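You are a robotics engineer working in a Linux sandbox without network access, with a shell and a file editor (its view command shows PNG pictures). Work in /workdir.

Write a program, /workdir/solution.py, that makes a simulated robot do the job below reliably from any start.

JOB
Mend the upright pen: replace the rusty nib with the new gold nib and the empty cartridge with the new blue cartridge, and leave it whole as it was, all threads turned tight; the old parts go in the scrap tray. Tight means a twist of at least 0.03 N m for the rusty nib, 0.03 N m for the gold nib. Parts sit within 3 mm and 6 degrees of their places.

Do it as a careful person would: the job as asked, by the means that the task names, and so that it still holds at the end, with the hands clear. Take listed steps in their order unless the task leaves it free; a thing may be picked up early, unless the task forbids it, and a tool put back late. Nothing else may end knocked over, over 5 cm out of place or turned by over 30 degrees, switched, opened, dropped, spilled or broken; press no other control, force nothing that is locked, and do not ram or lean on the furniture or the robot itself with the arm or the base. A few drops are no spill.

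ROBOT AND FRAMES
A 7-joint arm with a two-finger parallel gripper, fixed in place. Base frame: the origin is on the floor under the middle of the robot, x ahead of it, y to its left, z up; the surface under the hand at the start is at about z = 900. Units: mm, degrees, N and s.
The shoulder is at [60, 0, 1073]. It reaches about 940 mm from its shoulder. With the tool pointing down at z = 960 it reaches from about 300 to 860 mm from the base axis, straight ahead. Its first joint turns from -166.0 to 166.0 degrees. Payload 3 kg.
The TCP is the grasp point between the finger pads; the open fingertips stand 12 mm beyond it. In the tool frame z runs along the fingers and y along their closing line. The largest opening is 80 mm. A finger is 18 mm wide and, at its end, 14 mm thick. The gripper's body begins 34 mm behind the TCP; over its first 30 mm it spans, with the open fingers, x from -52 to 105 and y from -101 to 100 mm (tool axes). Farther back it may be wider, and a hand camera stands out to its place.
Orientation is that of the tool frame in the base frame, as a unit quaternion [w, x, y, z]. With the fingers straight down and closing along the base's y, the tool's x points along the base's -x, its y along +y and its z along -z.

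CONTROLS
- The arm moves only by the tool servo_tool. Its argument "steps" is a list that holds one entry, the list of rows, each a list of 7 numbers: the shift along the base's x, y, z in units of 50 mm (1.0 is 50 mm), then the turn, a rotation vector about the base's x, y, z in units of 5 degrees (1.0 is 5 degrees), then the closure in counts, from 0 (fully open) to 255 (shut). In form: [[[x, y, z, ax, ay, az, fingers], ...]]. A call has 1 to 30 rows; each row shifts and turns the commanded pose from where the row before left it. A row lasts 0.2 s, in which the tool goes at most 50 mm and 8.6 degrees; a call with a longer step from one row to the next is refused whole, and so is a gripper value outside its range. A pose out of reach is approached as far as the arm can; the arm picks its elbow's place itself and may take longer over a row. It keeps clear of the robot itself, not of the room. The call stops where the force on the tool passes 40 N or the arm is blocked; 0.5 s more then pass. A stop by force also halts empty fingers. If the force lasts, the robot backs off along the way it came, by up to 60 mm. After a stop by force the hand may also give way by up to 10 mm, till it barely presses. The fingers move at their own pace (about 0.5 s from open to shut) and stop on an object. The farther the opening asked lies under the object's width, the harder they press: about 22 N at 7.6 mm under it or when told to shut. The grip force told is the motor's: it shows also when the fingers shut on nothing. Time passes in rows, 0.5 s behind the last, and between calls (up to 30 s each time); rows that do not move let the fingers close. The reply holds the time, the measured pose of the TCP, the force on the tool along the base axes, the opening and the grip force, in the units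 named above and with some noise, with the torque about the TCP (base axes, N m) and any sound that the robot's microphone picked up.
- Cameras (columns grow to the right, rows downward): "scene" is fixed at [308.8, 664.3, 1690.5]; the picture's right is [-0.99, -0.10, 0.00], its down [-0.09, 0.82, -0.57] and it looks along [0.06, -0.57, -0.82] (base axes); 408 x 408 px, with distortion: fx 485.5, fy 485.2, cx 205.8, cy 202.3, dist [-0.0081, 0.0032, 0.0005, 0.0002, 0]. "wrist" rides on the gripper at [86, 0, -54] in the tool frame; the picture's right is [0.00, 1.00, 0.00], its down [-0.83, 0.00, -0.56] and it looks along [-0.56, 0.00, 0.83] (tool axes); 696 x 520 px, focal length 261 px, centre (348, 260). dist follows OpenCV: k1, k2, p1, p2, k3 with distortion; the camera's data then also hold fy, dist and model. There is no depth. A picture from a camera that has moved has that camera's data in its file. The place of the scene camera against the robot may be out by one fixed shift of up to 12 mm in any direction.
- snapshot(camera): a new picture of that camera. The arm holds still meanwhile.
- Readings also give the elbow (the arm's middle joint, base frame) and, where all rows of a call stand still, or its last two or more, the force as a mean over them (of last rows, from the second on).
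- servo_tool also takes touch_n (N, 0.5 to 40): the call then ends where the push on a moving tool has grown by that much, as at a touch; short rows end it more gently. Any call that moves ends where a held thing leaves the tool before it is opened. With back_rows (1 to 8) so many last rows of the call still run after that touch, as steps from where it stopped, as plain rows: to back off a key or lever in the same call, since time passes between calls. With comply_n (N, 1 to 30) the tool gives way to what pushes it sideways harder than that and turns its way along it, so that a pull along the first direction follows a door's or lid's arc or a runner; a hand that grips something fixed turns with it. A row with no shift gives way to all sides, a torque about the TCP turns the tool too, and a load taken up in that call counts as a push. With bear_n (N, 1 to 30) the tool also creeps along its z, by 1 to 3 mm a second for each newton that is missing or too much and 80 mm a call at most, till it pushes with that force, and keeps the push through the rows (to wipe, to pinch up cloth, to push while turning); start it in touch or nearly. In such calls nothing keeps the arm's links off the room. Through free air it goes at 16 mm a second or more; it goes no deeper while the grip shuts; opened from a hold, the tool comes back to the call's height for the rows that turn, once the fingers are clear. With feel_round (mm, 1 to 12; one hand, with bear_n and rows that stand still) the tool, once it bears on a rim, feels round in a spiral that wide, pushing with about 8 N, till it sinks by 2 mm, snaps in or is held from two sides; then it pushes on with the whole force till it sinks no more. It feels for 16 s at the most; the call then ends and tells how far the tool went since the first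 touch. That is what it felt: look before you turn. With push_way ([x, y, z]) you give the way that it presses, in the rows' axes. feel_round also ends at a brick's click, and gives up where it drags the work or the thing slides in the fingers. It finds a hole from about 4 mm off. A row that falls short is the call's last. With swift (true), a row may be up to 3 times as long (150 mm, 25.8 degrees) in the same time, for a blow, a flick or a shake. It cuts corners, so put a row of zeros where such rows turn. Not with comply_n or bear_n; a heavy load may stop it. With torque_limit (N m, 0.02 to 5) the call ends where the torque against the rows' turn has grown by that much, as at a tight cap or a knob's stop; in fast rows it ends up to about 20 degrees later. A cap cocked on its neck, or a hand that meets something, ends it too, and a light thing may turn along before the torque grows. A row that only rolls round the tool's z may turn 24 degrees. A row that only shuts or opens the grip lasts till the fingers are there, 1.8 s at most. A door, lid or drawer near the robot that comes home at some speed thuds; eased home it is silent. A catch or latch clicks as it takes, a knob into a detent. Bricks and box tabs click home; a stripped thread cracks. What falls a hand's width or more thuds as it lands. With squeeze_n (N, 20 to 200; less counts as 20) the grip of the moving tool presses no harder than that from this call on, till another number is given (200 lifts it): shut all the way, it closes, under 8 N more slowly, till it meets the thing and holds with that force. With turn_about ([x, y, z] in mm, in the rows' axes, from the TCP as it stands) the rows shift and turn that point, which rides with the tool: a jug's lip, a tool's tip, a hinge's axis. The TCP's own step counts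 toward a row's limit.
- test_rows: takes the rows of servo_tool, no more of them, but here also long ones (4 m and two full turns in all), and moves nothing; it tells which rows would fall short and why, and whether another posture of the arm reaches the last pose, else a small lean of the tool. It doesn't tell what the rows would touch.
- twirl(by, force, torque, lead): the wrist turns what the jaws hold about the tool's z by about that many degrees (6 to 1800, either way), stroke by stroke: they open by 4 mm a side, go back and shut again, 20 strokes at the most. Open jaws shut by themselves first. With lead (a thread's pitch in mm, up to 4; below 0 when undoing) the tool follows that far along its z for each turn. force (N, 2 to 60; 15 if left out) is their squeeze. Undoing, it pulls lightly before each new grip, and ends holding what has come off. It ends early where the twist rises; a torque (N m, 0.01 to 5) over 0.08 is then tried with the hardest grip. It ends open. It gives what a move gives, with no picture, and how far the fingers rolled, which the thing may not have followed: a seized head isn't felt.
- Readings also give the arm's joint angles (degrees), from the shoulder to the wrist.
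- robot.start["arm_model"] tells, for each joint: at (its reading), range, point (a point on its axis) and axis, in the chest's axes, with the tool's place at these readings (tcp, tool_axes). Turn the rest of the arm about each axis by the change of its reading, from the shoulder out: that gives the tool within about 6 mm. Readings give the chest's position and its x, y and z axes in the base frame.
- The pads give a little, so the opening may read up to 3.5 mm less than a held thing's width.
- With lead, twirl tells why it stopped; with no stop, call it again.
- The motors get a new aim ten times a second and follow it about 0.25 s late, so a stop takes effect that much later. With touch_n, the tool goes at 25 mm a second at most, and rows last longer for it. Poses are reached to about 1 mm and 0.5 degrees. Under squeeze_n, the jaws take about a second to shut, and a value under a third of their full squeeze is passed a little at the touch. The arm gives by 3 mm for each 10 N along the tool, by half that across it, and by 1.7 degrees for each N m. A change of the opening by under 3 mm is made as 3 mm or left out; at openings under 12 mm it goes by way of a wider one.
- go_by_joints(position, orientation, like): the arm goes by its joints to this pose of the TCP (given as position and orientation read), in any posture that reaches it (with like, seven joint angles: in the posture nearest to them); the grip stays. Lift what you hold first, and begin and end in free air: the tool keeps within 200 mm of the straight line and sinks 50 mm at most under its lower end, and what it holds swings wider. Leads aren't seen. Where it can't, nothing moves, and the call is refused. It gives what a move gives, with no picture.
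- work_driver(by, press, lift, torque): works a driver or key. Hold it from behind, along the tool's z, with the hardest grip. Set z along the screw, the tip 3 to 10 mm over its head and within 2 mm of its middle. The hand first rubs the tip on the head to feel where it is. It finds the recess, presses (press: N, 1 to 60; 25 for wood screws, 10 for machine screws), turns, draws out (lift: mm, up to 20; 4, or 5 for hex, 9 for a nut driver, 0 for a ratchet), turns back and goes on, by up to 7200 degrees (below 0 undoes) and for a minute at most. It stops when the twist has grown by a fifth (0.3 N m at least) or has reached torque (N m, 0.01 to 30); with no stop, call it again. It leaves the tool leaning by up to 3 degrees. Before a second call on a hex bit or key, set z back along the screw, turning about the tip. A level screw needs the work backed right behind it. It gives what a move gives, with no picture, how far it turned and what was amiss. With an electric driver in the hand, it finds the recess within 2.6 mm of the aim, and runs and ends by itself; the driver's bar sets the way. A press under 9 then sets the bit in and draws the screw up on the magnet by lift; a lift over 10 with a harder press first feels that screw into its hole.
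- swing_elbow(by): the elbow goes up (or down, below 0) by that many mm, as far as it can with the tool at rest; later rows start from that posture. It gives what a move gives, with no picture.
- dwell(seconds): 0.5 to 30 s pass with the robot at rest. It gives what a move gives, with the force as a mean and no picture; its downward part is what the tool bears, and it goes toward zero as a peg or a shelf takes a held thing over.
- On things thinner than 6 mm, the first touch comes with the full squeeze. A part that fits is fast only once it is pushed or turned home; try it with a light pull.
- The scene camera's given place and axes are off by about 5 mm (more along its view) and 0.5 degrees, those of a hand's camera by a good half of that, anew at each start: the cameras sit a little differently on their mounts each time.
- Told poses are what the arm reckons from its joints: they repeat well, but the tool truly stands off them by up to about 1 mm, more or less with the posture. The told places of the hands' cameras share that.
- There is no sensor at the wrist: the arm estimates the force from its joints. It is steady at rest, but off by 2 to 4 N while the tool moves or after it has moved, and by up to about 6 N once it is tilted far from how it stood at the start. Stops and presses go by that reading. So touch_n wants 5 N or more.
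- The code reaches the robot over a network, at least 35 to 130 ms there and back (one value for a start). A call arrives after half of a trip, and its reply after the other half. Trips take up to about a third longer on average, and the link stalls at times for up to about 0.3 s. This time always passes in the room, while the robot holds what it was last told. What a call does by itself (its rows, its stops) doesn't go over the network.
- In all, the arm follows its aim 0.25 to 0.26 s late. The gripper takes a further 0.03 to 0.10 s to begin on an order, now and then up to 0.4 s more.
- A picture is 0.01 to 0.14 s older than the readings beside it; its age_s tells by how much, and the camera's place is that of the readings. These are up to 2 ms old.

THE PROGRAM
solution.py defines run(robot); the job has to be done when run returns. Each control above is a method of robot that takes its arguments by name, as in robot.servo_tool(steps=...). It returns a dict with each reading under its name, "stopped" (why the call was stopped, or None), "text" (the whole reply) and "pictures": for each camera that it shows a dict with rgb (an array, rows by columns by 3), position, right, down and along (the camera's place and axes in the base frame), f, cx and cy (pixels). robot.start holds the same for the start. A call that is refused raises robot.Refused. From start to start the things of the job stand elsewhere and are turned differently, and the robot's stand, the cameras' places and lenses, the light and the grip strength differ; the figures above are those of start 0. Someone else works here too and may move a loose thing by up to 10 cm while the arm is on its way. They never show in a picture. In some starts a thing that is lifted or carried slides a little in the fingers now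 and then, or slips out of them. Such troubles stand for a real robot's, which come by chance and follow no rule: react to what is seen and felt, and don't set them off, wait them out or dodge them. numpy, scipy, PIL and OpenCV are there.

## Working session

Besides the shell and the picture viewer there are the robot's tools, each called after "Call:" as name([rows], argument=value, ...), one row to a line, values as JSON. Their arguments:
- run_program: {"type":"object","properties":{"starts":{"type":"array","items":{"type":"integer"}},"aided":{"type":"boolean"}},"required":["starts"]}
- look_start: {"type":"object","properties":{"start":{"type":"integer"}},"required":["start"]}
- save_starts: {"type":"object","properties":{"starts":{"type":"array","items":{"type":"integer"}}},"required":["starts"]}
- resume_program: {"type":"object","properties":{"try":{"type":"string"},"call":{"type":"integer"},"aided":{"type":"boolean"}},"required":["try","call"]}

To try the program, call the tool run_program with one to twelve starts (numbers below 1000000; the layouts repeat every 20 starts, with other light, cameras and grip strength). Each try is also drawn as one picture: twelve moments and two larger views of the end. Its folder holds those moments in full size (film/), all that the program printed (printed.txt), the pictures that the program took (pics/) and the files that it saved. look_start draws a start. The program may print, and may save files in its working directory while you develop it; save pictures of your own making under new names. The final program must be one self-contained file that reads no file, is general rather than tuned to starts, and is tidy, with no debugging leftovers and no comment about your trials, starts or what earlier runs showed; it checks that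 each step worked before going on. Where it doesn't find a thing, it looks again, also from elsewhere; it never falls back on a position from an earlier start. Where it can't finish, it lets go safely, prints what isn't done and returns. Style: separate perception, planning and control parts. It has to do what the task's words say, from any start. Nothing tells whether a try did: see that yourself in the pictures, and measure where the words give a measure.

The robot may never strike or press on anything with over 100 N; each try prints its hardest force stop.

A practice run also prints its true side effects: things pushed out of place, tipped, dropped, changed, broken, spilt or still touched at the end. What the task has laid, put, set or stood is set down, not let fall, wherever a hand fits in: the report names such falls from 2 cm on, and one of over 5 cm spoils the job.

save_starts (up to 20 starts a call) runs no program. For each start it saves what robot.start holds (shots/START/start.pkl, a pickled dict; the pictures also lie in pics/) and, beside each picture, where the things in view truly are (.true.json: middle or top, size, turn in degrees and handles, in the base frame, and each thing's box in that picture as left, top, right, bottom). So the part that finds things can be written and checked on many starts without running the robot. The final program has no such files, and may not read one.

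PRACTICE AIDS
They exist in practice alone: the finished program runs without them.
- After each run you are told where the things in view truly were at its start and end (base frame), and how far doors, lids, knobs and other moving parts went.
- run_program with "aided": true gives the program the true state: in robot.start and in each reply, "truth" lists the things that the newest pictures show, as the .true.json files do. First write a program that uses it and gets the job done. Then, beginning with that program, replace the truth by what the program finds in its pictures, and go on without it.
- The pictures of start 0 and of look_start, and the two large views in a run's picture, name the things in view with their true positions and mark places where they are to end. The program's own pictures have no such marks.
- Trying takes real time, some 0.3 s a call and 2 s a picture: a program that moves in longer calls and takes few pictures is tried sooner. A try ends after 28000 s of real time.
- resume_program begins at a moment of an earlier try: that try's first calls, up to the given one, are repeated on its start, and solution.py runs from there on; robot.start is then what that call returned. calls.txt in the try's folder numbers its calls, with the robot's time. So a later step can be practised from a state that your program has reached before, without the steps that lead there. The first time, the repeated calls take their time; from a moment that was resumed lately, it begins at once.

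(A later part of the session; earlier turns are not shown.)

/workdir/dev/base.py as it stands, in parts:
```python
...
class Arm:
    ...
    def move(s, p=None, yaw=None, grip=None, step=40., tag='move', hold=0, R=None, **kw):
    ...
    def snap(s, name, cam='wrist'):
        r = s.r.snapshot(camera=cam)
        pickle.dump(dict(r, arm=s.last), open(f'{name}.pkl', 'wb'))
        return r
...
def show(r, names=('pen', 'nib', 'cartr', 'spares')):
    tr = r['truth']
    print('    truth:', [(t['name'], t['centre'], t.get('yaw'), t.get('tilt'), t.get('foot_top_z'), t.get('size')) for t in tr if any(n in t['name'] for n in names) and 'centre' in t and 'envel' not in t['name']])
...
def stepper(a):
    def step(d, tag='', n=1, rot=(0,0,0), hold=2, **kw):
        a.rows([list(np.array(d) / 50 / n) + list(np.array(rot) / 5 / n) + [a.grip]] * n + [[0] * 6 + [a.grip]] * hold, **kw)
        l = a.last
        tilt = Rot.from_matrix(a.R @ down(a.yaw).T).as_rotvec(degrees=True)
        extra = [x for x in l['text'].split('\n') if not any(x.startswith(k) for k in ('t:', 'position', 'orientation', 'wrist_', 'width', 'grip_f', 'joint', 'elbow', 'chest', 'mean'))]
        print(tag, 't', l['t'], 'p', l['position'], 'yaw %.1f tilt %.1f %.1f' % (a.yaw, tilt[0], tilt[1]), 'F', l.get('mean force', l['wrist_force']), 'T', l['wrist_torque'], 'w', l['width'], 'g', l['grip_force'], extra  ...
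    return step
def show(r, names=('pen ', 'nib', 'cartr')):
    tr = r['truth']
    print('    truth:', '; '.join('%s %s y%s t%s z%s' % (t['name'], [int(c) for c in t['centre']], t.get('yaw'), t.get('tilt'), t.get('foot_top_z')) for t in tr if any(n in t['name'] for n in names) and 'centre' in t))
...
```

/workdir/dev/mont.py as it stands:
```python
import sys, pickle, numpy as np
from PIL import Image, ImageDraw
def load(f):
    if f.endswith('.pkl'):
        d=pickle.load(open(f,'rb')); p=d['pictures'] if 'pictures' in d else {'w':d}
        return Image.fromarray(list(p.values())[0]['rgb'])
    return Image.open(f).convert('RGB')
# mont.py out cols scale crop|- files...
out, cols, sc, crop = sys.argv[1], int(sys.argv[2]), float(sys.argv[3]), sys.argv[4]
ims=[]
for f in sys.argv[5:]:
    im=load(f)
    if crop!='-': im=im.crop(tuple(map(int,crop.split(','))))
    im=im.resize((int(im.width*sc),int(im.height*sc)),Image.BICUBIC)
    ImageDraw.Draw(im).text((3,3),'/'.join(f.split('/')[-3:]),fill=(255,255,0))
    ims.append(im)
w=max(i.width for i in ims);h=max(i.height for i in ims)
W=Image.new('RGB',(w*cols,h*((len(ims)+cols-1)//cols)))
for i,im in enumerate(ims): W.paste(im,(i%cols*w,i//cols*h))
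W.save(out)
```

View /tmp/a.png

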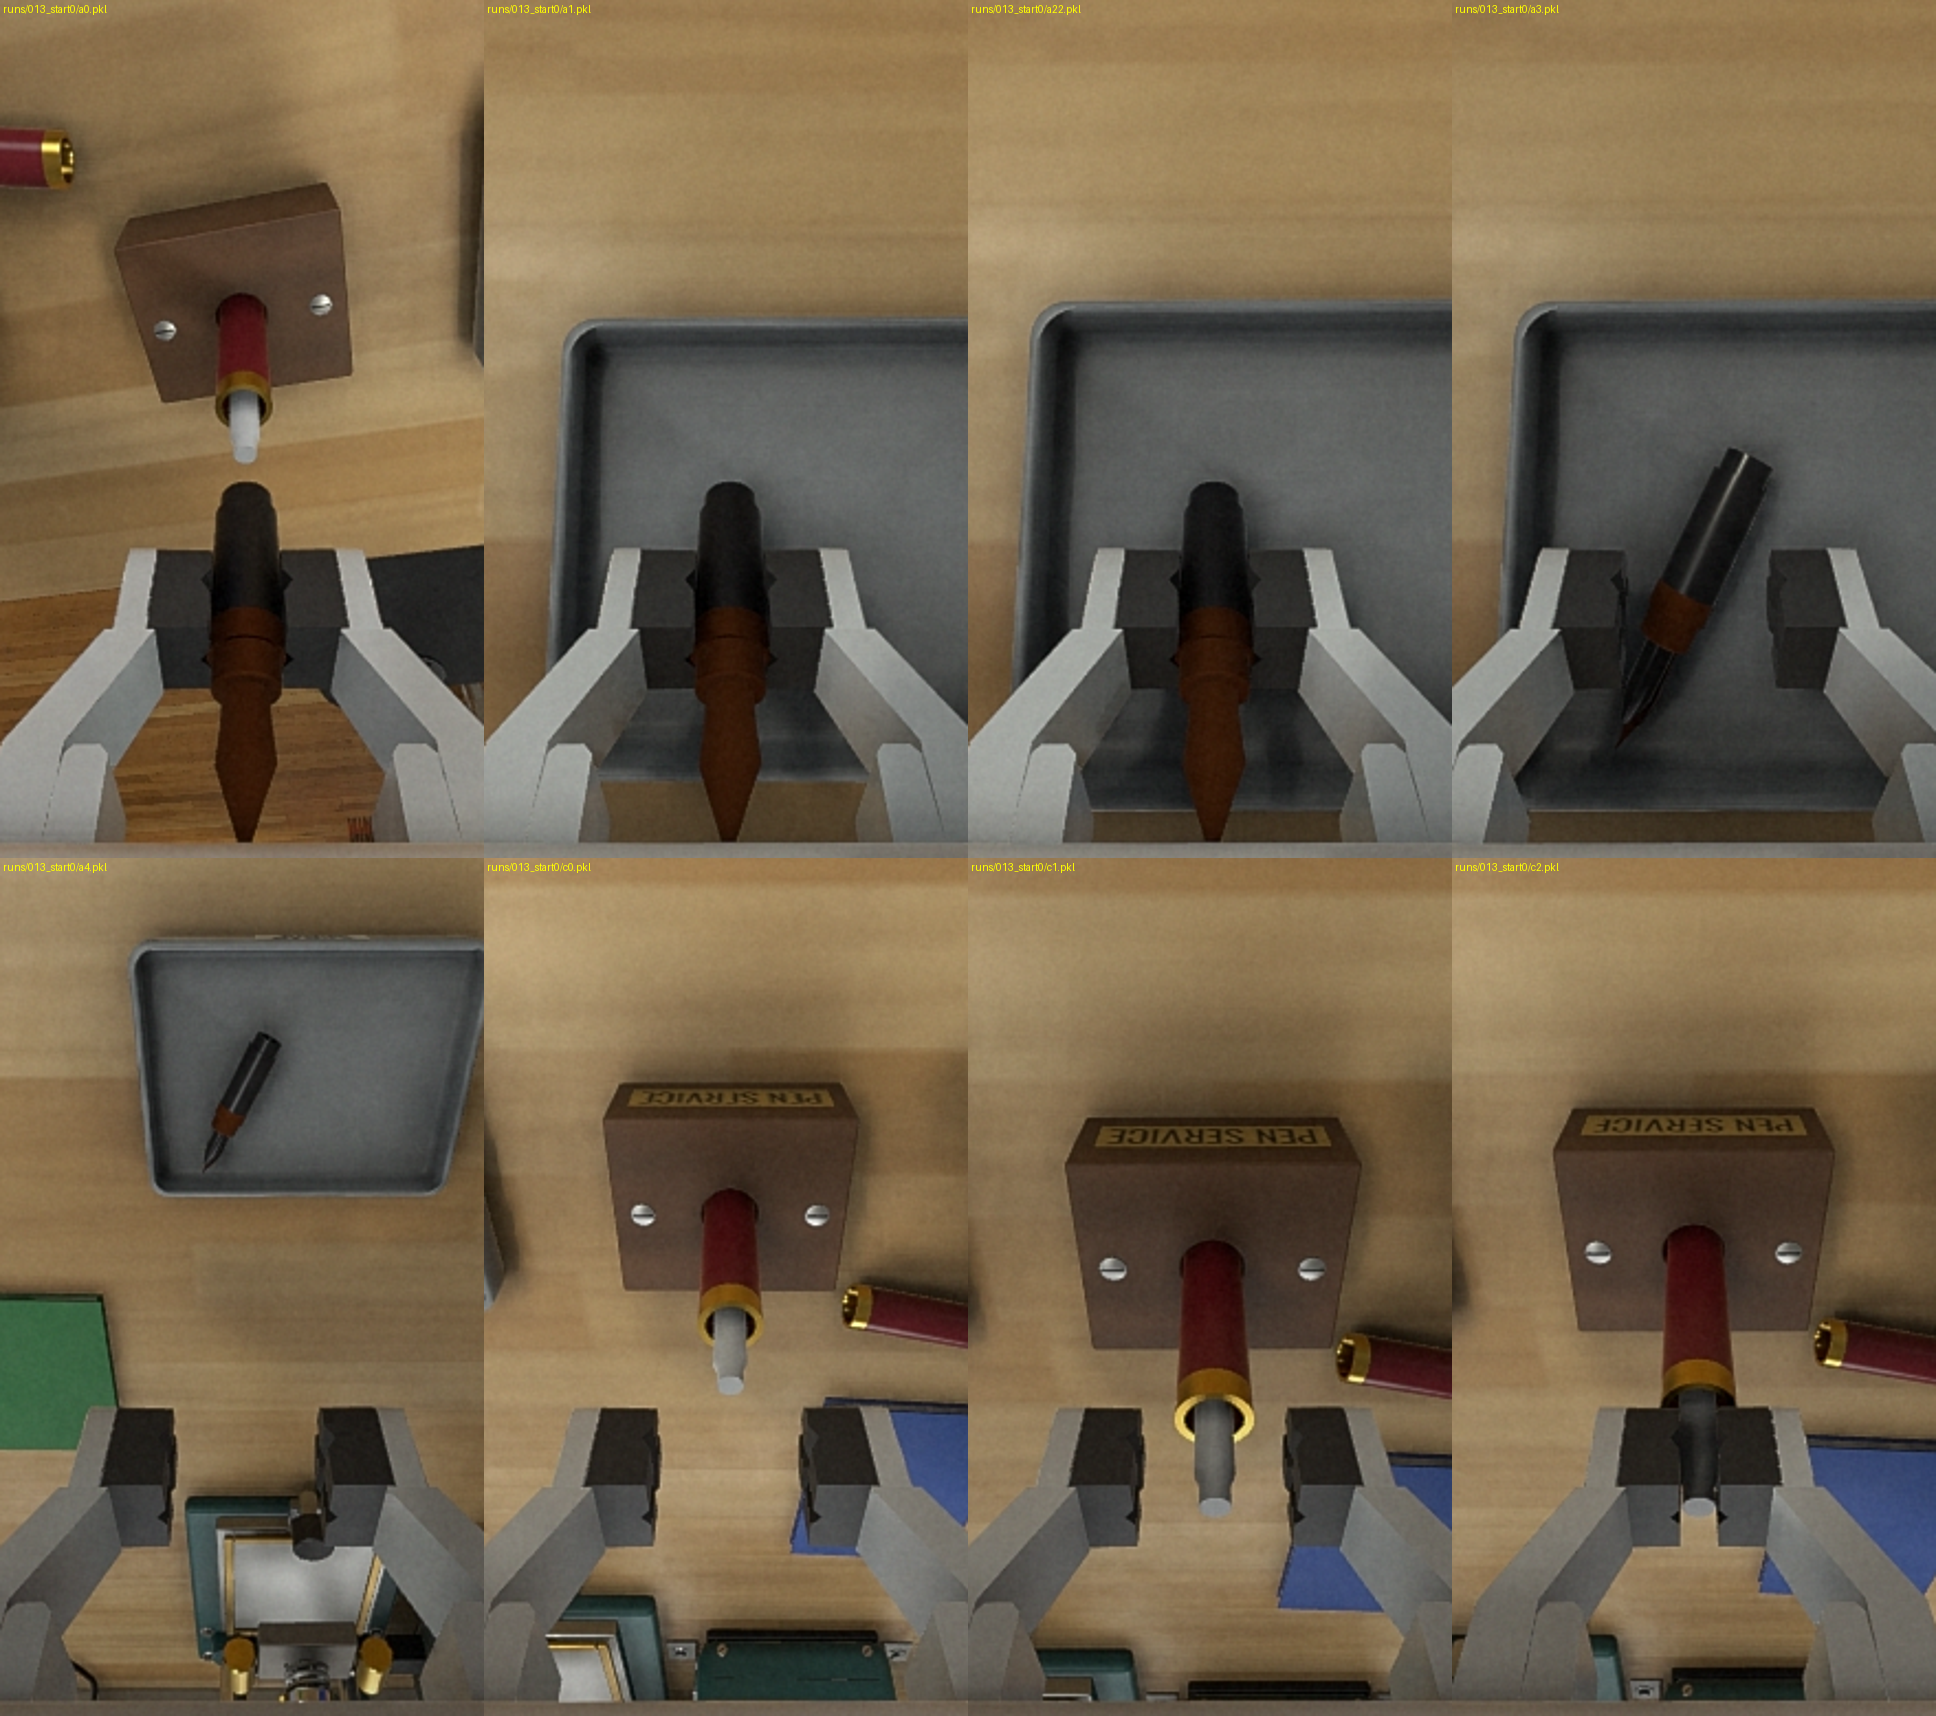

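```bash
cd /workdir; tail -5 runs/013_start0/calls.txt; cat dev/base.py > solution.py; cat >> solution.py <<'EOF'

def run(robot):
    a = Arm(robot); a.grip = 255; step = stepper(a)
    for i in range(5):
        step([0, 0, 3], 'lift', n=2); show(a.snap('a%d' % i))
    a.last = robot.dwell(seconds=3); show(a.snap('a9'))
    step([0, 0, -15], 'down', n=6, touch_n=8); show(a.snap('b0'))
    L = 73.; lean = 5.5
    step([0, L * np.radians(lean), 0], 'lean', n=3, rot=(-lean, 0, 0)); show(a.snap('b1'))
    for i in range(6):
        step([0, 0.3, 4], 'pull', n=2); show(a.snap('c%d' % i))
EOF
```

```text
136 189.3 s servo_tool
137 189.4 s snapshot
138 191.1 s servo_tool
139 192.8 s servo_tool
140 192.9 s snapshot
```

Call:
resume_program(try="013_start0", call=138, aided=true)

```text
start 0: the program ran to its end; ended at 215 s after 28 calls; force stops 0; side effects: pen ink old is still touched; picture: runs/014_start0/film.png
truly, at the start (base frame, mm): blue cartridge middle [434.0, 422.0, 941.0], turned -104.0 degrees; gold nib middle [445.0, 466.0, 957.0], turned -104.0 degrees; pen cap middle [419.0, 260.0, 1017.0], turned -90.0 degrees; scrap tray top [420.0, 110.0, 904.0], turned -90.0 degrees; hot foil press lever middle [793.0, 23.0, 1222.0], turned to -0.0 degrees (shut 0.0, open 65.0); blank jotter middle [600.0, -35.0, 903.0], turned -91.0 degrees; hot foil press ram middle [805.0, 130.0, 1086.0], slid to -0.0 (shut 0.0, open 36.0); scrap tray middle [420.0, 110.0, 909.0], turned -90.0 degrees; hot foil press die middle [805.0, 130.0, 969.0], slid to -0.0 (shut 0.0, open 18.0); padded envelope middle [575.0, -195.0, 903.0], turned -88.0 degrees; padded envelope middle [675.0, -195.0, 903.0], turned -87.0 degrees; hot foil press table middle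 [798.0, 130.0, 921.0], slid to 0.0 (shut 0.0, open 130.0); pen barrel middle [420.0, 260.0, 943.0], turned -90.0 degrees; wax melter power switch middle [833.0, -197.0, 976.0], turned to -45.0 degrees (shut -45.0, open 45.0); blank jotter middle [600.0, 345.0, 903.0], turned -94.0 degrees; hot foil press power switch middle [820.0, 320.0, 986.0], turned to -45.0 degrees (shut -45.0, open 45.0)
truly, at the end (base frame, mm): blue cartridge middle [434.0, 422.0, 941.0], turned -104.0 degrees; gold nib middle [445.0, 466.0, 957.0], turned -104.0 degrees; pen cap middle [482.0, 342.0, 908.0], turned 167.0 degrees; rusty nib middle [433.0, 81.0, 910.0], turned 63.0 degrees; empty cartridge middle [419.0, 265.0, 1001.0], turned -103.0 degrees; scrap tray top [420.0, 110.0, 904.0], turned -90.0 degrees; pen barrel middle [419.0, 262.0, 956.0], turned -102.0 degrees; spares block middle [434.0, 422.0, 915.0], turned -104.0 degrees; scrap tray middle [420.0, 110.0, 909.0], turned -90.0 degrees; blank jotter middle [600.0, 345.0, 903.0], turned -94.0 degrees; maker bench drawer one middle [447.0, 235.0, 750.0], slid to 0.0 (shut 0.0, open 331.0); blank jotter middle [600.0, 450.0, 903.0], turned -87.0 degrees; blank jotter middle [600.0, -35.0, 903.0], turned -91.0 degrees; hot foil press die middle [805.0, 130.0, 969.0], slid to -0.0 (shut 0.0, open 18.0); hot foil press table middle [798.0, 130.0, 921.0], slid to 0.0 (shut 0.0, open 130.0); maker bench drawer two middle [447.0, 235.0, 604.0], slid to 0.0 (shut 0.0, open 331.0)
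truly, parts that move: hot foil press lever turns from 0 (shut) to 65 (open) degrees: -0 at the start, -0 to -0 on the way, -0 at the end; hot foil press ram slides from 0 (shut) to 36 (open) mm: -0 at the start, -0 to -0 on the way, -0 at the end; hot foil press die slides from 0 (shut) to 18 (open) mm: -0 at the start, -0 to -0 on the way, -0 at the end; hot foil press table slides from 0 (shut) to 130 (open) mm: 0 at the start, 0 to 0 on the way, 0 at the end; wax melter power switch turns from -45 (shut) to 45 (open) degrees: -45 at the start, -45 to -45 on the way, -45 at the end; hot foil press power switch turns from -45 (shut) to 45 (open) degrees: -45 at the start, -45 to -45 on the way, -45 at the end; maker bench drawer one slides from 0 (shut) to 331 (open) mm: 0 at the start, 0 to 0 on the way, 0 at the end; maker bench drawer two slides from 0 (shut) to 331 (open) mm: 0 at the start, 0 to 0 on the way, 0 at the end
260.0, 1009.4] yaw -0.0 tilt 0.1 0.3 F [-0.4, 0.7, 3.0] T [-0.05, -0.14, -0.04] w 6.3 g 22.0 ["stopped in row 3: the force on the tool changed by as much as was asked; the commanded pose now lies on the row's line, as far along as the tool got"]
    truth: rusty nib [433, 81, 910] y63.0 t90 z[901.0, 919.0]; empty cartridge [420, 260, 978] y-103.0 t0 z[942.0, 1014.0]; pen barrel [420, 260, 943] y-102.0 t0 z[906.0, 980.0]
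lean t 205.2 p [420.3, 266.4, 1009.2] yaw -0.1 tilt -5.4 0.3 F [0.71, 0.14, 3.3] T [0.08, -0.04, -0.01] w 6.3 g 22.0 
    truth: rusty nib [433, 81, 910] y63.0 t90 z[901.0, 919.0]; empty cartridge [419, 264, 978] y-103.0 t5 z[942.0, 1014.0]; pen barrel [420, 261, 943] y-102.0 t4 z[906.0, 981.0]
pull t 206.8 p [420.2, 267.3, 1012.8] yaw 0.0 tilt -5.4 0.2 F [0.87, -0.36, 0.8] T [0.06, -0.14, -0.13] w 6.3 g 22.2 
    truth: rusty nib [433, 81, 910] y63.0 t90 z[901.0, 919.0]; empty cartridge [419, 265, 981] y-103.0 t5 z[945.0, 1017.0]; pen barrel [420, 262, 945] y-102.0 t4 z[907.0, 983.0]
pull t 208.3 p [420.1, 267.3, 1016.6] yaw 0.0 tilt -5.4 0.2 F [0.23, 0.04, 0.49] T [0.13, -0.2, -0.14] w 6.3 g 22.0 
    truth: rusty nib [433, 81, 910] y63.0 t90 z[901.0, 919.0]; empty cartridge [419, 264, 985] y-103.0 t5 z[949.0, 1021.0]; pen barrel [420, 262, 947] y-102.0 t4 z[909.0, 985.0]
pull t 209.9 p [420.3, 267.3, 1021.4] yaw 0.0 tilt -5.4 0.2 F [0.49, -0.01, -0.64] T [-0.03, -0.06, -0.08] w 6.3 g 22.1 
    truth: rusty nib [433, 81, 910] y63.0 t90 z[901.0, 919.0]; empty cartridge [419, 264, 990] y-103.0 t5 z[953.0, 1026.0]; pen barrel [420, 262, 950] y-102.0 t4 z[912.0, 987.0]
pull t 211.4 p [420.1, 267.2, 1024.7] yaw 0.0 tilt -5.4 0.2 F [0.29, 0.07, -0.17] T [0.06, -0.08, -0.03] w 6.3 g 21.8 
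    truth: rusty nib [433, 81, 910] y63.0 t90 z[901.0, 919.0]; empty cartridge [419, 264, 993] y-103.0 t5 z[957.0, 1029.0]; pen barrel [420, 262, 952] y-102.0 t4 z[914.0, 989.0]
pull t 212.9 p [420.1, 268.0, 1029.0] yaw 0.0 tilt -5.4 0.2 F [0.35, 0.5, -0.3] T [-0.01, 0.0, -0.05] w 6.3 g 22.1 
    truth: rusty nib [433, 81, 910] y63.0 t90 z[901.0, 919.0]; empty cartridge [419, 265, 997] y-103.0 t5 z[961.0, 1033.0]; pen barrel [419, 262, 953] y-102.0 t5 z[916.0, 991.0]
pull t 214.6 p [420.1, 267.7, 1032.9] yaw 0.0 tilt -5.4 0.2 F [-0.27, 0.53, 0.09] T [-0.06, -0.08, -0.06] w 6.3 g 21.5 
    truth: rusty nib [433, 81, 910] y63.0 t90 z[901.0, 919.0]; empty cartridge [419, 265, 1001] y-103.0 t5 z[965.0, 1038.0]; pen barrel [419, 262, 956] y-102.0 t4 z[918.0, 993.0]
```

```bash
cd /workdir; R=$(ls -d runs/* | tail -1); echo $R; sed 's/rusty[^;]*;//' $R/printed.txt
```

```text
runs/014_start0
lift t 192.4 p [420.3, 259.4, 997.3] yaw -0.0 tilt 0.1 0.3 F [-0.8, 0.81, 0.24] T [-0.09, -0.15, -0.06] w 6.3 g 22.3 
    truth:  empty cartridge [419, 260, 965] y-103.0 t0 z[929.0, 1002.0]; pen barrel [420, 260, 945] y-103.0 t0 z[908.0, 982.0]
lift t 194.0 p [420.3, 259.5, 999.8] yaw -0.0 tilt 0.1 0.3 F [-0.34, 0.68, 0.28] T [-0.09, -0.09, -0.07] w 6.3 g 22.4 
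    truth:  empty cartridge [419, 260, 968] y-103.0 t0 z[932.0, 1004.0]; pen barrel [420, 260, 945] y-103.0 t0 z[908.0, 982.0]
lift t 195.5 p [420.3, 260.3, 1002.6] yaw -0.0 tilt 0.1 0.3 F [-0.84, 0.12, 0.05] T [0.02, -0.13, -0.08] w 6.3 g 22.1 
    truth:  empty cartridge [419, 260, 971] y-103.0 t0 z[935.0, 1007.0]; pen barrel [420, 260, 946] y-103.0 t0 z[908.0, 983.0]
lift t 197.0 p [420.1, 259.8, 1006.2] yaw -0.0 tilt 0.1 0.3 F [-0.6, 0.29, 0.13] T [-0.07, -0.06, -0.05] w 6.3 g 22.1 
    truth:  empty cartridge [419, 260, 974] y-103.0 t0 z[938.0, 1010.0]; pen barrel [420, 260, 947] y-102.0 t1 z[909.0, 984.0]
lift t 198.5 p [420.2, 259.9, 1009.3] yaw -0.0 tilt 0.1 0.3 F [-0.22, 0.81, 0.08] T [-0.16, -0.1, -0.05] w 6.3 g 21.8 
    truth:  empty cartridge [419, 260, 977] y-103.0 t0 z[941.0, 1013.0]; pen barrel [420, 260, 947] y-102.0 t0 z[910.0, 985.0]
    truth:  empty cartridge [419, 260, 977] y-103.0 t0 z[941.0, 1013.0]; pen barrel [420, 260, 943] y-102.0 t0 z[906.0, 980.0]
down t 203.5 p [420.7, 260.0, 1009.4] yaw -0.0 tilt 0.1 0.3 F [-0.4, 0.7, 3.0] T [-0.05, -0.14, -0.04] w 6.3 g 22.0 ["stopped in row 3: the force on the tool changed by as much as was asked; the commanded pose now lies on the row's line, as far along as the tool got"]
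    truth:  empty cartridge [420, 260, 978] y-103.0 t0 z[942.0, 1014.0]; pen barrel [420, 260, 943] y-102.0 t0 z[906.0, 980.0]
lean t 205.2 p [420.3, 266.4, 1009.2] yaw -0.1 tilt -5.4 0.3 F [0.71, 0.14, 3.3] T [0.08, -0.04, -0.01] w 6.3 g 22.0 
    truth:  empty cartridge [419, 264, 978] y-103.0 t5 z[942.0, 1014.0]; pen barrel [420, 261, 943] y-102.0 t4 z[906.0, 981.0]
pull t 206.8 p [420.2, 267.3, 1012.8] yaw 0.0 tilt -5.4 0.2 F [0.87, -0.36, 0.8] T [0.06, -0.14, -0.13] w 6.3 g 22.2 
    truth:  empty cartridge [419, 265, 981] y-103.0 t5 z[945.0, 1017.0]; pen barrel [420, 262, 945] y-102.0 t4 z[907.0, 983.0]
pull t 208.3 p [420.1, 267.3, 1016.6] yaw 0.0 tilt -5.4 0.2 F [0.23, 0.04, 0.49] T [0.13, -0.2, -0.14] w 6.3 g 22.0 
    truth:  empty cartridge [419, 264, 985] y-103.0 t5 z[949.0, 1021.0]; pen barrel [420, 262, 947] y-102.0 t4 z[909.0, 985.0]
pull t 209.9 p [420.3, 267.3, 1021.4] yaw 0.0 tilt -5.4 0.2 F [0.49, -0.01, -0.64] T [-0.03, -0.06, -0.08] w 6.3 g 22.1 
    truth:  empty cartridge [419, 264, 990] y-103.0 t5 z[953.0, 1026.0]; pen barrel [420, 262, 950] y-102.0 t4 z[912.0, 987.0]
pull t 211.4 p [420.1, 267.2, 1024.7] yaw 0.0 tilt -5.4 0.2 F [0.29, 0.07, -0.17] T [0.06, -0.08, -0.03] w 6.3 g 21.8 
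    truth:  empty cartridge [419, 264, 993] y-103.0 t5 z[957.0, 1029.0]; pen barrel [420, 262, 952] y-102.0 t4 z[914.0, 989.0]
pull t 212.9 p [420.1, 268.0, 1029.0] yaw 0.0 tilt -5.4 0.2 F [0.35, 0.5, -0.3] T [-0.01, 0.0, -0.05] w 6.3 g 22.1 
    truth:  empty cartridge [419, 265, 997] y-103.0 t5 z[961.0, 1033.0]; pen barrel [419, 262, 953] y-102.0 t5 z[916.0, 991.0]
pull t 214.6 p [420.1, 267.7, 1032.9] yaw 0.0 tilt -5.4 0.2 F [-0.27, 0.53, 0.09] T [-0.06, -0.08, -0.06] w 6.3 g 21.5 
    truth:  empty cartridge [419, 265, 1001] y-103.0 t5 z[965.0, 1038.0]; pen barrel [419, 262, 956] y-102.0 t4 z[918.0, 993.0]
```

```bash
cd /workdir; cat dev/base.py > solution.py; cat >> solution.py <<'EOF'

def run(robot):
    a = Arm(robot); a.grip = 255; step = stepper(a)
    for i in range(4):
        step([0, 0, 16], 'lift', n=4, hold=6); show(a.snap('a%d' % i))
    p = a.p
    a.move([420 + 86, 260, 1060], 0); a.move([420 + 86, 260, 985], 0, hold=2); show(a.snap('in0'))
    a.move([420 + 76, 260, 985], 0, hold=2); show(a.snap('in1'))
    a.move([420 + 86, 260, 1060], 0); a.move([420.3, 260, 1055], 0, hold=2); show(a.snap('b0'))
    for i in range(16):
        step([0, 0, -4], 'down', n=2); show(a.snap('c%d' % i))
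        if a.last['wrist_force'][2] > 20: break
EOF
```

```text
(no output)
```

Call:
resume_program(try="013_start0", call=138, aided=true)

```text
start 0: the program ran to its end; ended at 227 s after 40 calls; force stops 0; side effects: pen barrel was pushed out of place; pen barrel is still touched; pen ink old is still touched; picture: runs/015_start0/film.png
truly, at the start (base frame, mm): blue cartridge middle [434.0, 422.0, 941.0], turned -104.0 degrees; gold nib middle [445.0, 466.0, 957.0], turned -104.0 degrees; pen cap middle [419.0, 260.0, 1017.0], turned -90.0 degrees; scrap tray top [420.0, 110.0, 904.0], turned -90.0 degrees; hot foil press lever middle [793.0, 23.0, 1222.0], turned to -0.0 degrees (shut 0.0, open 65.0); blank jotter middle [600.0, -35.0, 903.0], turned -91.0 degrees; hot foil press ram middle [805.0, 130.0, 1086.0], slid to -0.0 (shut 0.0, open 36.0); scrap tray middle [420.0, 110.0, 909.0], turned -90.0 degrees; hot foil press die middle [805.0, 130.0, 969.0], slid to -0.0 (shut 0.0, open 18.0); padded envelope middle [575.0, -195.0, 903.0], turned -88.0 degrees; padded envelope middle [675.0, -195.0, 903.0], turned -87.0 degrees; hot foil press table middle [798.0, 130.0, 921.0], slid to 0.0 (shut 0.0, open 130.0); pen barrel middle [420.0, 260.0, 943.0], turned -90.0 degrees; wax melter power switch middle [833.0, -197.0, 976.0], turned to -45.0 degrees (shut -45.0, open 45.0); blank jotter middle [600.0, 345.0, 903.0], turned -94.0 degrees; hot foil press power switch middle [820.0, 320.0, 986.0], turned to -45.0 degrees (shut -45.0, open 45.0)
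truly, at the end (base frame, mm): blue cartridge middle [434.0, 422.0, 941.0], turned -104.0 degrees; gold nib middle [445.0, 466.0, 957.0], turned -104.0 degrees; pen cap middle [482.0, 342.0, 908.0], turned 167.0 degrees; rusty nib middle [433.0, 81.0, 910.0], turned 63.0 degrees; empty cartridge middle [424.0, 260.0, 990.0], turned -100.0 degrees; scrap tray top [420.0, 110.0, 904.0], turned -90.0 degrees; pen barrel middle [426.0, 260.0, 967.0], turned -102.0 degrees; scrap tray middle [420.0, 110.0, 909.0], turned -90.0 degrees; spares block middle [434.0, 422.0, 915.0], turned -104.0 degrees; blank jotter middle [600.0, 345.0, 903.0], turned -94.0 degrees; maker bench drawer one middle [447.0, 235.0, 750.0], slid to 0.0 (shut 0.0, open 331.0); blank jotter middle [600.0, 450.0, 903.0], turned -87.0 degrees; blank jotter middle [600.0, -35.0, 903.0], turned -91.0 degrees; hot foil press die middle [805.0, 130.0, 969.0], slid to -0.0 (shut 0.0, open 18.0); hot foil press table middle [798.0, 130.0, 921.0], slid to 0.0 (shut 0.0, open 130.0); maker bench drawer two middle [447.0, 235.0, 604.0], slid to 0.0 (shut 0.0, open 331.0)
truly, parts that move: hot foil press lever turns from 0 (shut) to 65 (open) degrees: -0 at the start, -0 to -0 on the way, -0 at the end; hot foil press ram slides from 0 (shut) to 36 (open) mm: -0 at the start, -0 to -0 on the way, -0 at the end; hot foil press die slides from 0 (shut) to 18 (open) mm: -0 at the start, -0 to -0 on the way, -0 at the end; hot foil press table slides from 0 (shut) to 130 (open) mm: 0 at the start, 0 to 0 on the way, 0 at the end; wax melter power switch turns from -45 (shut) to 45 (open) degrees: -45 at the start, -45 to -45 on the way, -45 at the end; hot foil press power switch turns from -45 (shut) to 45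 (open) degrees: -45 at the start, -45 to -45 on the way, -45 at the end; maker bench drawer one slides from 0 (shut) to 331 (open) mm: 0 at the start, 0 to 0 on the way, 0 at the end; maker bench drawer two slides from 0 (shut) to 331 (open) mm: 0 at the start, 0 to 0 on the way, 0 at the end
ty cartridge [422, 260, 1011] y-100.0 t6 z[975.0, 1047.0]; pen barrel [425, 260, 978] y-102.0 t6 z[941.0, 1016.0]
down t 216.1 p [420.5, 259.8, 1035.1] yaw 0.3 tilt 0.2 0.1 F [0.16, -0.73, 1.12] T [0.11, -0.14, 0.13] w 6.6 g 21.6 
    truth: rusty nib [433, 81, 910] y63.0 t90 z[901.0, 919.0]; empty cartridge [422, 260, 1007] y-100.0 t6 z[971.0, 1043.0]; pen barrel [425, 260, 973] y-102.0 t6 z[935.0, 1011.0]
down t 217.6 p [420.2, 260.0, 1030.8] yaw 0.3 tilt 0.2 0.1 F [-0.09, -0.81, 1.3] T [0.09, -0.14, 0.07] w 6.6 g 21.8 
    truth: rusty nib [433, 81, 910] y63.0 t90 z[901.0, 919.0]; empty cartridge [422, 260, 1003] y-100.0 t6 z[967.0, 1039.0]; pen barrel [425, 260, 967] y-102.0 t6 z[929.0, 1005.0]
down t 219.2 p [420.3, 260.4, 1030.8] yaw 0.3 tilt 0.3 0.1 F [-1.31, -0.98, 10.85] T [0.01, -0.07, -0.02] w 6.6 g 22.4 
    truth: rusty nib [433, 81, 910] y63.0 t90 z[901.0, 919.0]; empty cartridge [422, 260, 1003] y-100.0 t6 z[967.0, 1039.0]; pen barrel [425, 260, 967] y-102.0 t6 z[929.0, 1005.0]
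down t 220.7 p [420.9, 260.3, 1029.8] yaw 0.3 tilt 0.3 -0.2 F [-0.92, -0.95, 17.96] T [-0.05, -0.1, 0.03] w 6.6 g 22.0 
    truth: rusty nib [433, 81, 910] y63.0 t90 z[901.0, 919.0]; empty cartridge [423, 260, 1002] y-100.0 t6 z[966.0, 1038.0]; pen barrel [426, 260, 967] y-102.0 t5 z[929.0, 1005.0]
down t 222.2 p [421.2, 260.4, 1026.6] yaw 0.5 tilt 0.3 -0.3 F [-0.59, -1.23, 18.19] T [-0.02, 0.04, 0.09] w 6.6 g 21.5 
    truth: rusty nib [433, 81, 910] y63.0 t90 z[901.0, 919.0]; empty cartridge [423, 260, 999] y-100.0 t7 z[963.0, 1035.0]; pen barrel [426, 260, 967] y-102.0 t4 z[930.0, 1005.0]
down t 223.7 p [421.1, 260.6, 1022.9] yaw 0.5 tilt 0.3 -0.2 F [-0.6, -1.88, 18.87] T [0.07, 0.06, 0.09] w 6.6 g 21.5 
    truth: rusty nib [433, 81, 910] y63.0 t90 z[901.0, 919.0]; empty cartridge [423, 261, 996] y-100.0 t7 z[960.0, 1032.0]; pen barrel [426, 260, 967] y-102.0 t4 z[929.0, 1005.0]
down t 225.2 p [421.5, 260.3, 1018.2] yaw 0.5 tilt 0.3 -0.3 F [-0.78, -0.85, 18.3] T [-0.02, 0.12, 0.11] w 6.6 g 22.3 
    truth: rusty nib [433, 81, 910] y63.0 t90 z[901.0, 919.0]; empty cartridge [423, 260, 991] y-100.0 t7 z[955.0, 1028.0]; pen barrel [426, 260, 967] y-102.0 t5 z[929.0, 1005.0]
down t 226.7 p [421.7, 260.3, 1016.1] yaw 0.5 tilt 0.3 -0.3 F [-1.0, -0.09, 21.35] T [-0.07, 0.03, 0.16] w 6.6 g 22.0 
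    truth: rusty nib [433, 81, 910] y63.0 t90 z[901.0, 919.0]; empty cartridge [424, 260, 990] y-100.0 t6 z[953.0, 1026.0]; pen barrel [426, 260, 967] y-102.0 t5 z[929.0, 1005.0]
```

```bash
cd /workdir; R=$(ls -d runs/* | tail -1); echo $R; sed 's/rusty[^;]*;//' $R/printed.txt;  python3 dev/mont.py /tmp/a.png 4 4 290,10,410,220 $R/in0.pkl $R/in1.pkl;  python3 dev/mont.py /tmp/b.png 4 3 270,180,430,450 $R/a3.pkl $R/b0.pkl $R/c0.pkl $R/c1.pkl
```

```text
runs/015_start0
lift t 193.7 p [420.2, 259.7, 1010.0] yaw -0.0 tilt 0.1 0.3 F [0.18, 0.06, 0.21] T [-0.09, -0.04, -0.08] w 6.3 g 22.3 
    truth:  empty cartridge [419, 260, 978] y-103.0 t0 z[942.0, 1014.0]; pen barrel [420, 260, 955] y-102.0 t0 z[918.0, 992.0]
lift t 196.4 p [420.1, 259.8, 1026.5] yaw -0.0 tilt 0.1 0.3 F [-0.89, -0.79, -0.43] T [0.12, -0.14, -0.12] w 6.3 g 22.4 
    truth:  empty cartridge [419, 260, 995] y-103.0 t0 z[959.0, 1031.0]; pen barrel [419, 260, 968] y-102.0 t0 z[931.0, 1005.0]
lift t 199.1 p [420.4, 259.8, 1041.6] yaw -0.0 tilt 0.1 0.3 F [0.14, -0.38, -0.17] T [0.07, -0.04, -0.08] w 6.3 g 22.1 
    truth:  empty cartridge [419, 260, 1010] y-103.0 t0 z[974.0, 1046.0]; pen barrel [420, 260, 979] y-102.0 t0 z[942.0, 1016.0]
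lift t 201.8 p [420.2, 259.7, 1058.2] yaw -0.0 tilt 0.1 0.3 F [-0.18, 1.04, 0.33] T [-0.15, -0.03, -0.08] w 6.3 g 22.1 
    truth:  empty cartridge [419, 260, 1026] y-103.0 t0 z[990.0, 1062.0]; pen barrel [419, 260, 991] y-102.0 t0 z[954.0, 1028.0]
move t 203.1 p [506.8, 260.7, 1060.2] yaw -0.0 q [0.001, 0.0, 1.0, 0.0] F [-0.1, -0.4, 0.0] T [-0.08, -0.1, 0.06] w 6.3 g 21.8 stop None
move t 204.5 p [506.6, 259.3, 991.3] yaw -0.0 q [0.004, 0.0, 1.0, 0.0] F [0.5, 0.3, 17.8] T [-0.06, -0.15, 0.23] w 6.6 g 21.9 stop None
    truth: empty cartridge [506, 259, 961] y-102.0 t0 z[925.0, 997.0]; pen barrel [505, 259, 937] y-102.0 t1 z[899.0, 974.0]
move t 205.8 p [496.5, 260.1, 986.0] yaw -0.1 q [0.004, 0.001, 1.0, 0.001] F [1.4, 0.2, 20.0] T [0.1, -0.15, 0.17] w 6.6 g 21.5 stop None
    truth: empty cartridge [498, 260, 958] y-101.0 t7 z[922.0, 994.0]; pen barrel [501, 260, 937] y-102.0 t6 z[899.0, 975.0]
move t 206.9 p [504.0, 260.2, 1052.3] yaw 0.0 q [-0.008, 0.0, 1.0, -0.001] F [0.1, -0.5, -0.7] T [0.04, -0.1, -0.08] w 6.6 g 22.2 stop None
move t 208.5 p [420.6, 259.7, 1055.5] yaw 0.3 q [-0.001, -0.003, 1.0, 0.002] F [0.7, -0.1, -0.2] T [0.12, -0.01, 0.01] w 6.6 g 21.5 stop None
    truth:  empty cartridge [422, 260, 1028] y-100.0 t6 z[991.0, 1064.0]; pen barrel [424, 259, 1003] y-102.0 t6 z[965.0, 1040.0]
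down t 210.1 p [420.5, 259.9, 1051.3] yaw 0.3 tilt 0.2 0.1 F [0.68, -0.66, -0.12] T [0.03, 0.03, 0.17] w 6.6 g 22.1 
    truth:  empty cartridge [422, 260, 1023] y-100.0 t6 z[987.0, 1060.0]; pen barrel [424, 260, 996] y-102.0 t6 z[958.0, 1034.0]
down t 211.6 p [420.2, 259.9, 1047.2] yaw 0.3 tilt 0.2 0.1 F [0.59, -0.6, 0.09] T [0.08, -0.08, 0.19] w 6.6 g 22.5 
    truth:  empty cartridge [422, 260, 1019] y-100.0 t6 z[983.0, 1055.0]; pen barrel [424, 260, 990] y-103.0 t6 z[952.0, 1028.0]
down t 213.1 p [420.5, 259.9, 1043.5] yaw 0.3 tilt 0.2 0.1 F [0.52, -0.06, 0.52] T [0.02, -0.03, 0.22] w 6.6 g 21.8 
    truth:  empty cartridge [422, 260, 1015] y-100.0 t6 z[979.0, 1052.0]; pen barrel [425, 260, 985] y-103.0 t6 z[947.0, 1023.0]
down t 214.6 p [420.7, 259.9, 1039.0] yaw 0.3 tilt 0.2 0.1 F [-0.15, 0.06, 0.92] T [-0.03, -0.06, 0.19] w 6.6 g 21.7 
    truth:  empty cartridge [422, 260, 1011] y-100.0 t6 z[975.0, 1047.0]; pen barrel [425, 260, 978] y-102.0 t6 z[941.0, 1016.0]
down t 216.1 p [420.5, 259.8, 1035.1] yaw 0.3 tilt 0.2 0.1 F [0.16, -0.73, 1.12] T [0.11, -0.14, 0.13] w 6.6 g 21.6 
    truth:  empty cartridge [422, 260, 1007] y-100.0 t6 z[971.0, 1043.0]; pen barrel [425, 260, 973] y-102.0 t6 z[935.0, 1011.0]
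down t 217.6 p [420.2, 260.0, 1030.8] yaw 0.3 tilt 0.2 0.1 F [-0.09, -0.81, 1.3] T [0.09, -0.14, 0.07] w 6.6 g 21.8 
    truth:  empty cartridge [422, 260, 1003] y-100.0 t6 z[967.0, 1039.0]; pen barrel [425, 260, 967] y-102.0 t6 z[929.0, 1005.0]
down t 219.2 p [420.3, 260.4, 1030.8] yaw 0.3 tilt 0.3 0.1 F [-1.31, -0.98, 10.85] T [0.01, -0.07, -0.02] w 6.6 g 22.4 
    truth:  empty cartridge [422, 260, 1003] y-100.0 t6 z[967.0, 1039.0]; pen barrel [425, 260, 967] y-102.0 t6 z[929.0, 1005.0]
down t 220.7 p [420.9, 260.3, 1029.8] yaw 0.3 tilt 0.3 -0.2 F [-0.92, -0.95, 17.96] T [-0.05, -0.1, 0.03] w 6.6 g 22.0 
    truth:  empty cartridge [423, 260, 1002] y-100.0 t6 z[966.0, 1038.0]; pen barrel [426, 260, 967] y-102.0 t5 z[929.0, 1005.0]
down t 222.2 p [421.2, 260.4, 1026.6] yaw 0.5 tilt 0.3 -0.3 F [-0.59, -1.23, 18.19] T [-0.02, 0.04, 0.09] w 6.6 g 21.5 
    truth:  empty cartridge [423, 260, 999] y-100.0 t7 z[963.0, 1035.0]; pen barrel [426, 260, 967] y-102.0 t4 z[930.0, 1005.0]
down t 223.7 p [421.1, 260.6, 1022.9] yaw 0.5 tilt 0.3 -0.2 F [-0.6, -1.88, 18.87] T [0.07, 0.06, 0.09] w 6.6 g 21.5 
    truth:  empty cartridge [423, 261, 996] y-100.0 t7 z[960.0, 1032.0]; pen barrel [426, 260, 967] y-102.0 t4 z[929.0, 1005.0]
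down t 225.2 p [421.5, 260.3, 1018.2] yaw 0.5 tilt 0.3 -0.3 F [-0.78, -0.85, 18.3] T [-0.02, 0.12, 0.11] w 6.6 g 22.3 
    truth:  empty cartridge [423, 260, 991] y-100.0 t7 z[955.0, 1028.0]; pen barrel [426, 260, 967] y-102.0 t5 z[929.0, 1005.0]
down t 226.7 p [421.7, 260.3, 1016.1] yaw 0.5 tilt 0.3 -0.3 F [-1.0, -0.09, 21.35] T [-0.07, 0.03, 0.16] w 6.6 g 22.0 
    truth:  empty cartridge [424, 260, 990] y-100.0 t6 z[953.0, 1026.0]; pen barrel [426, 260, 967] y-102.0 t5 z[929.0, 1005.0]
```

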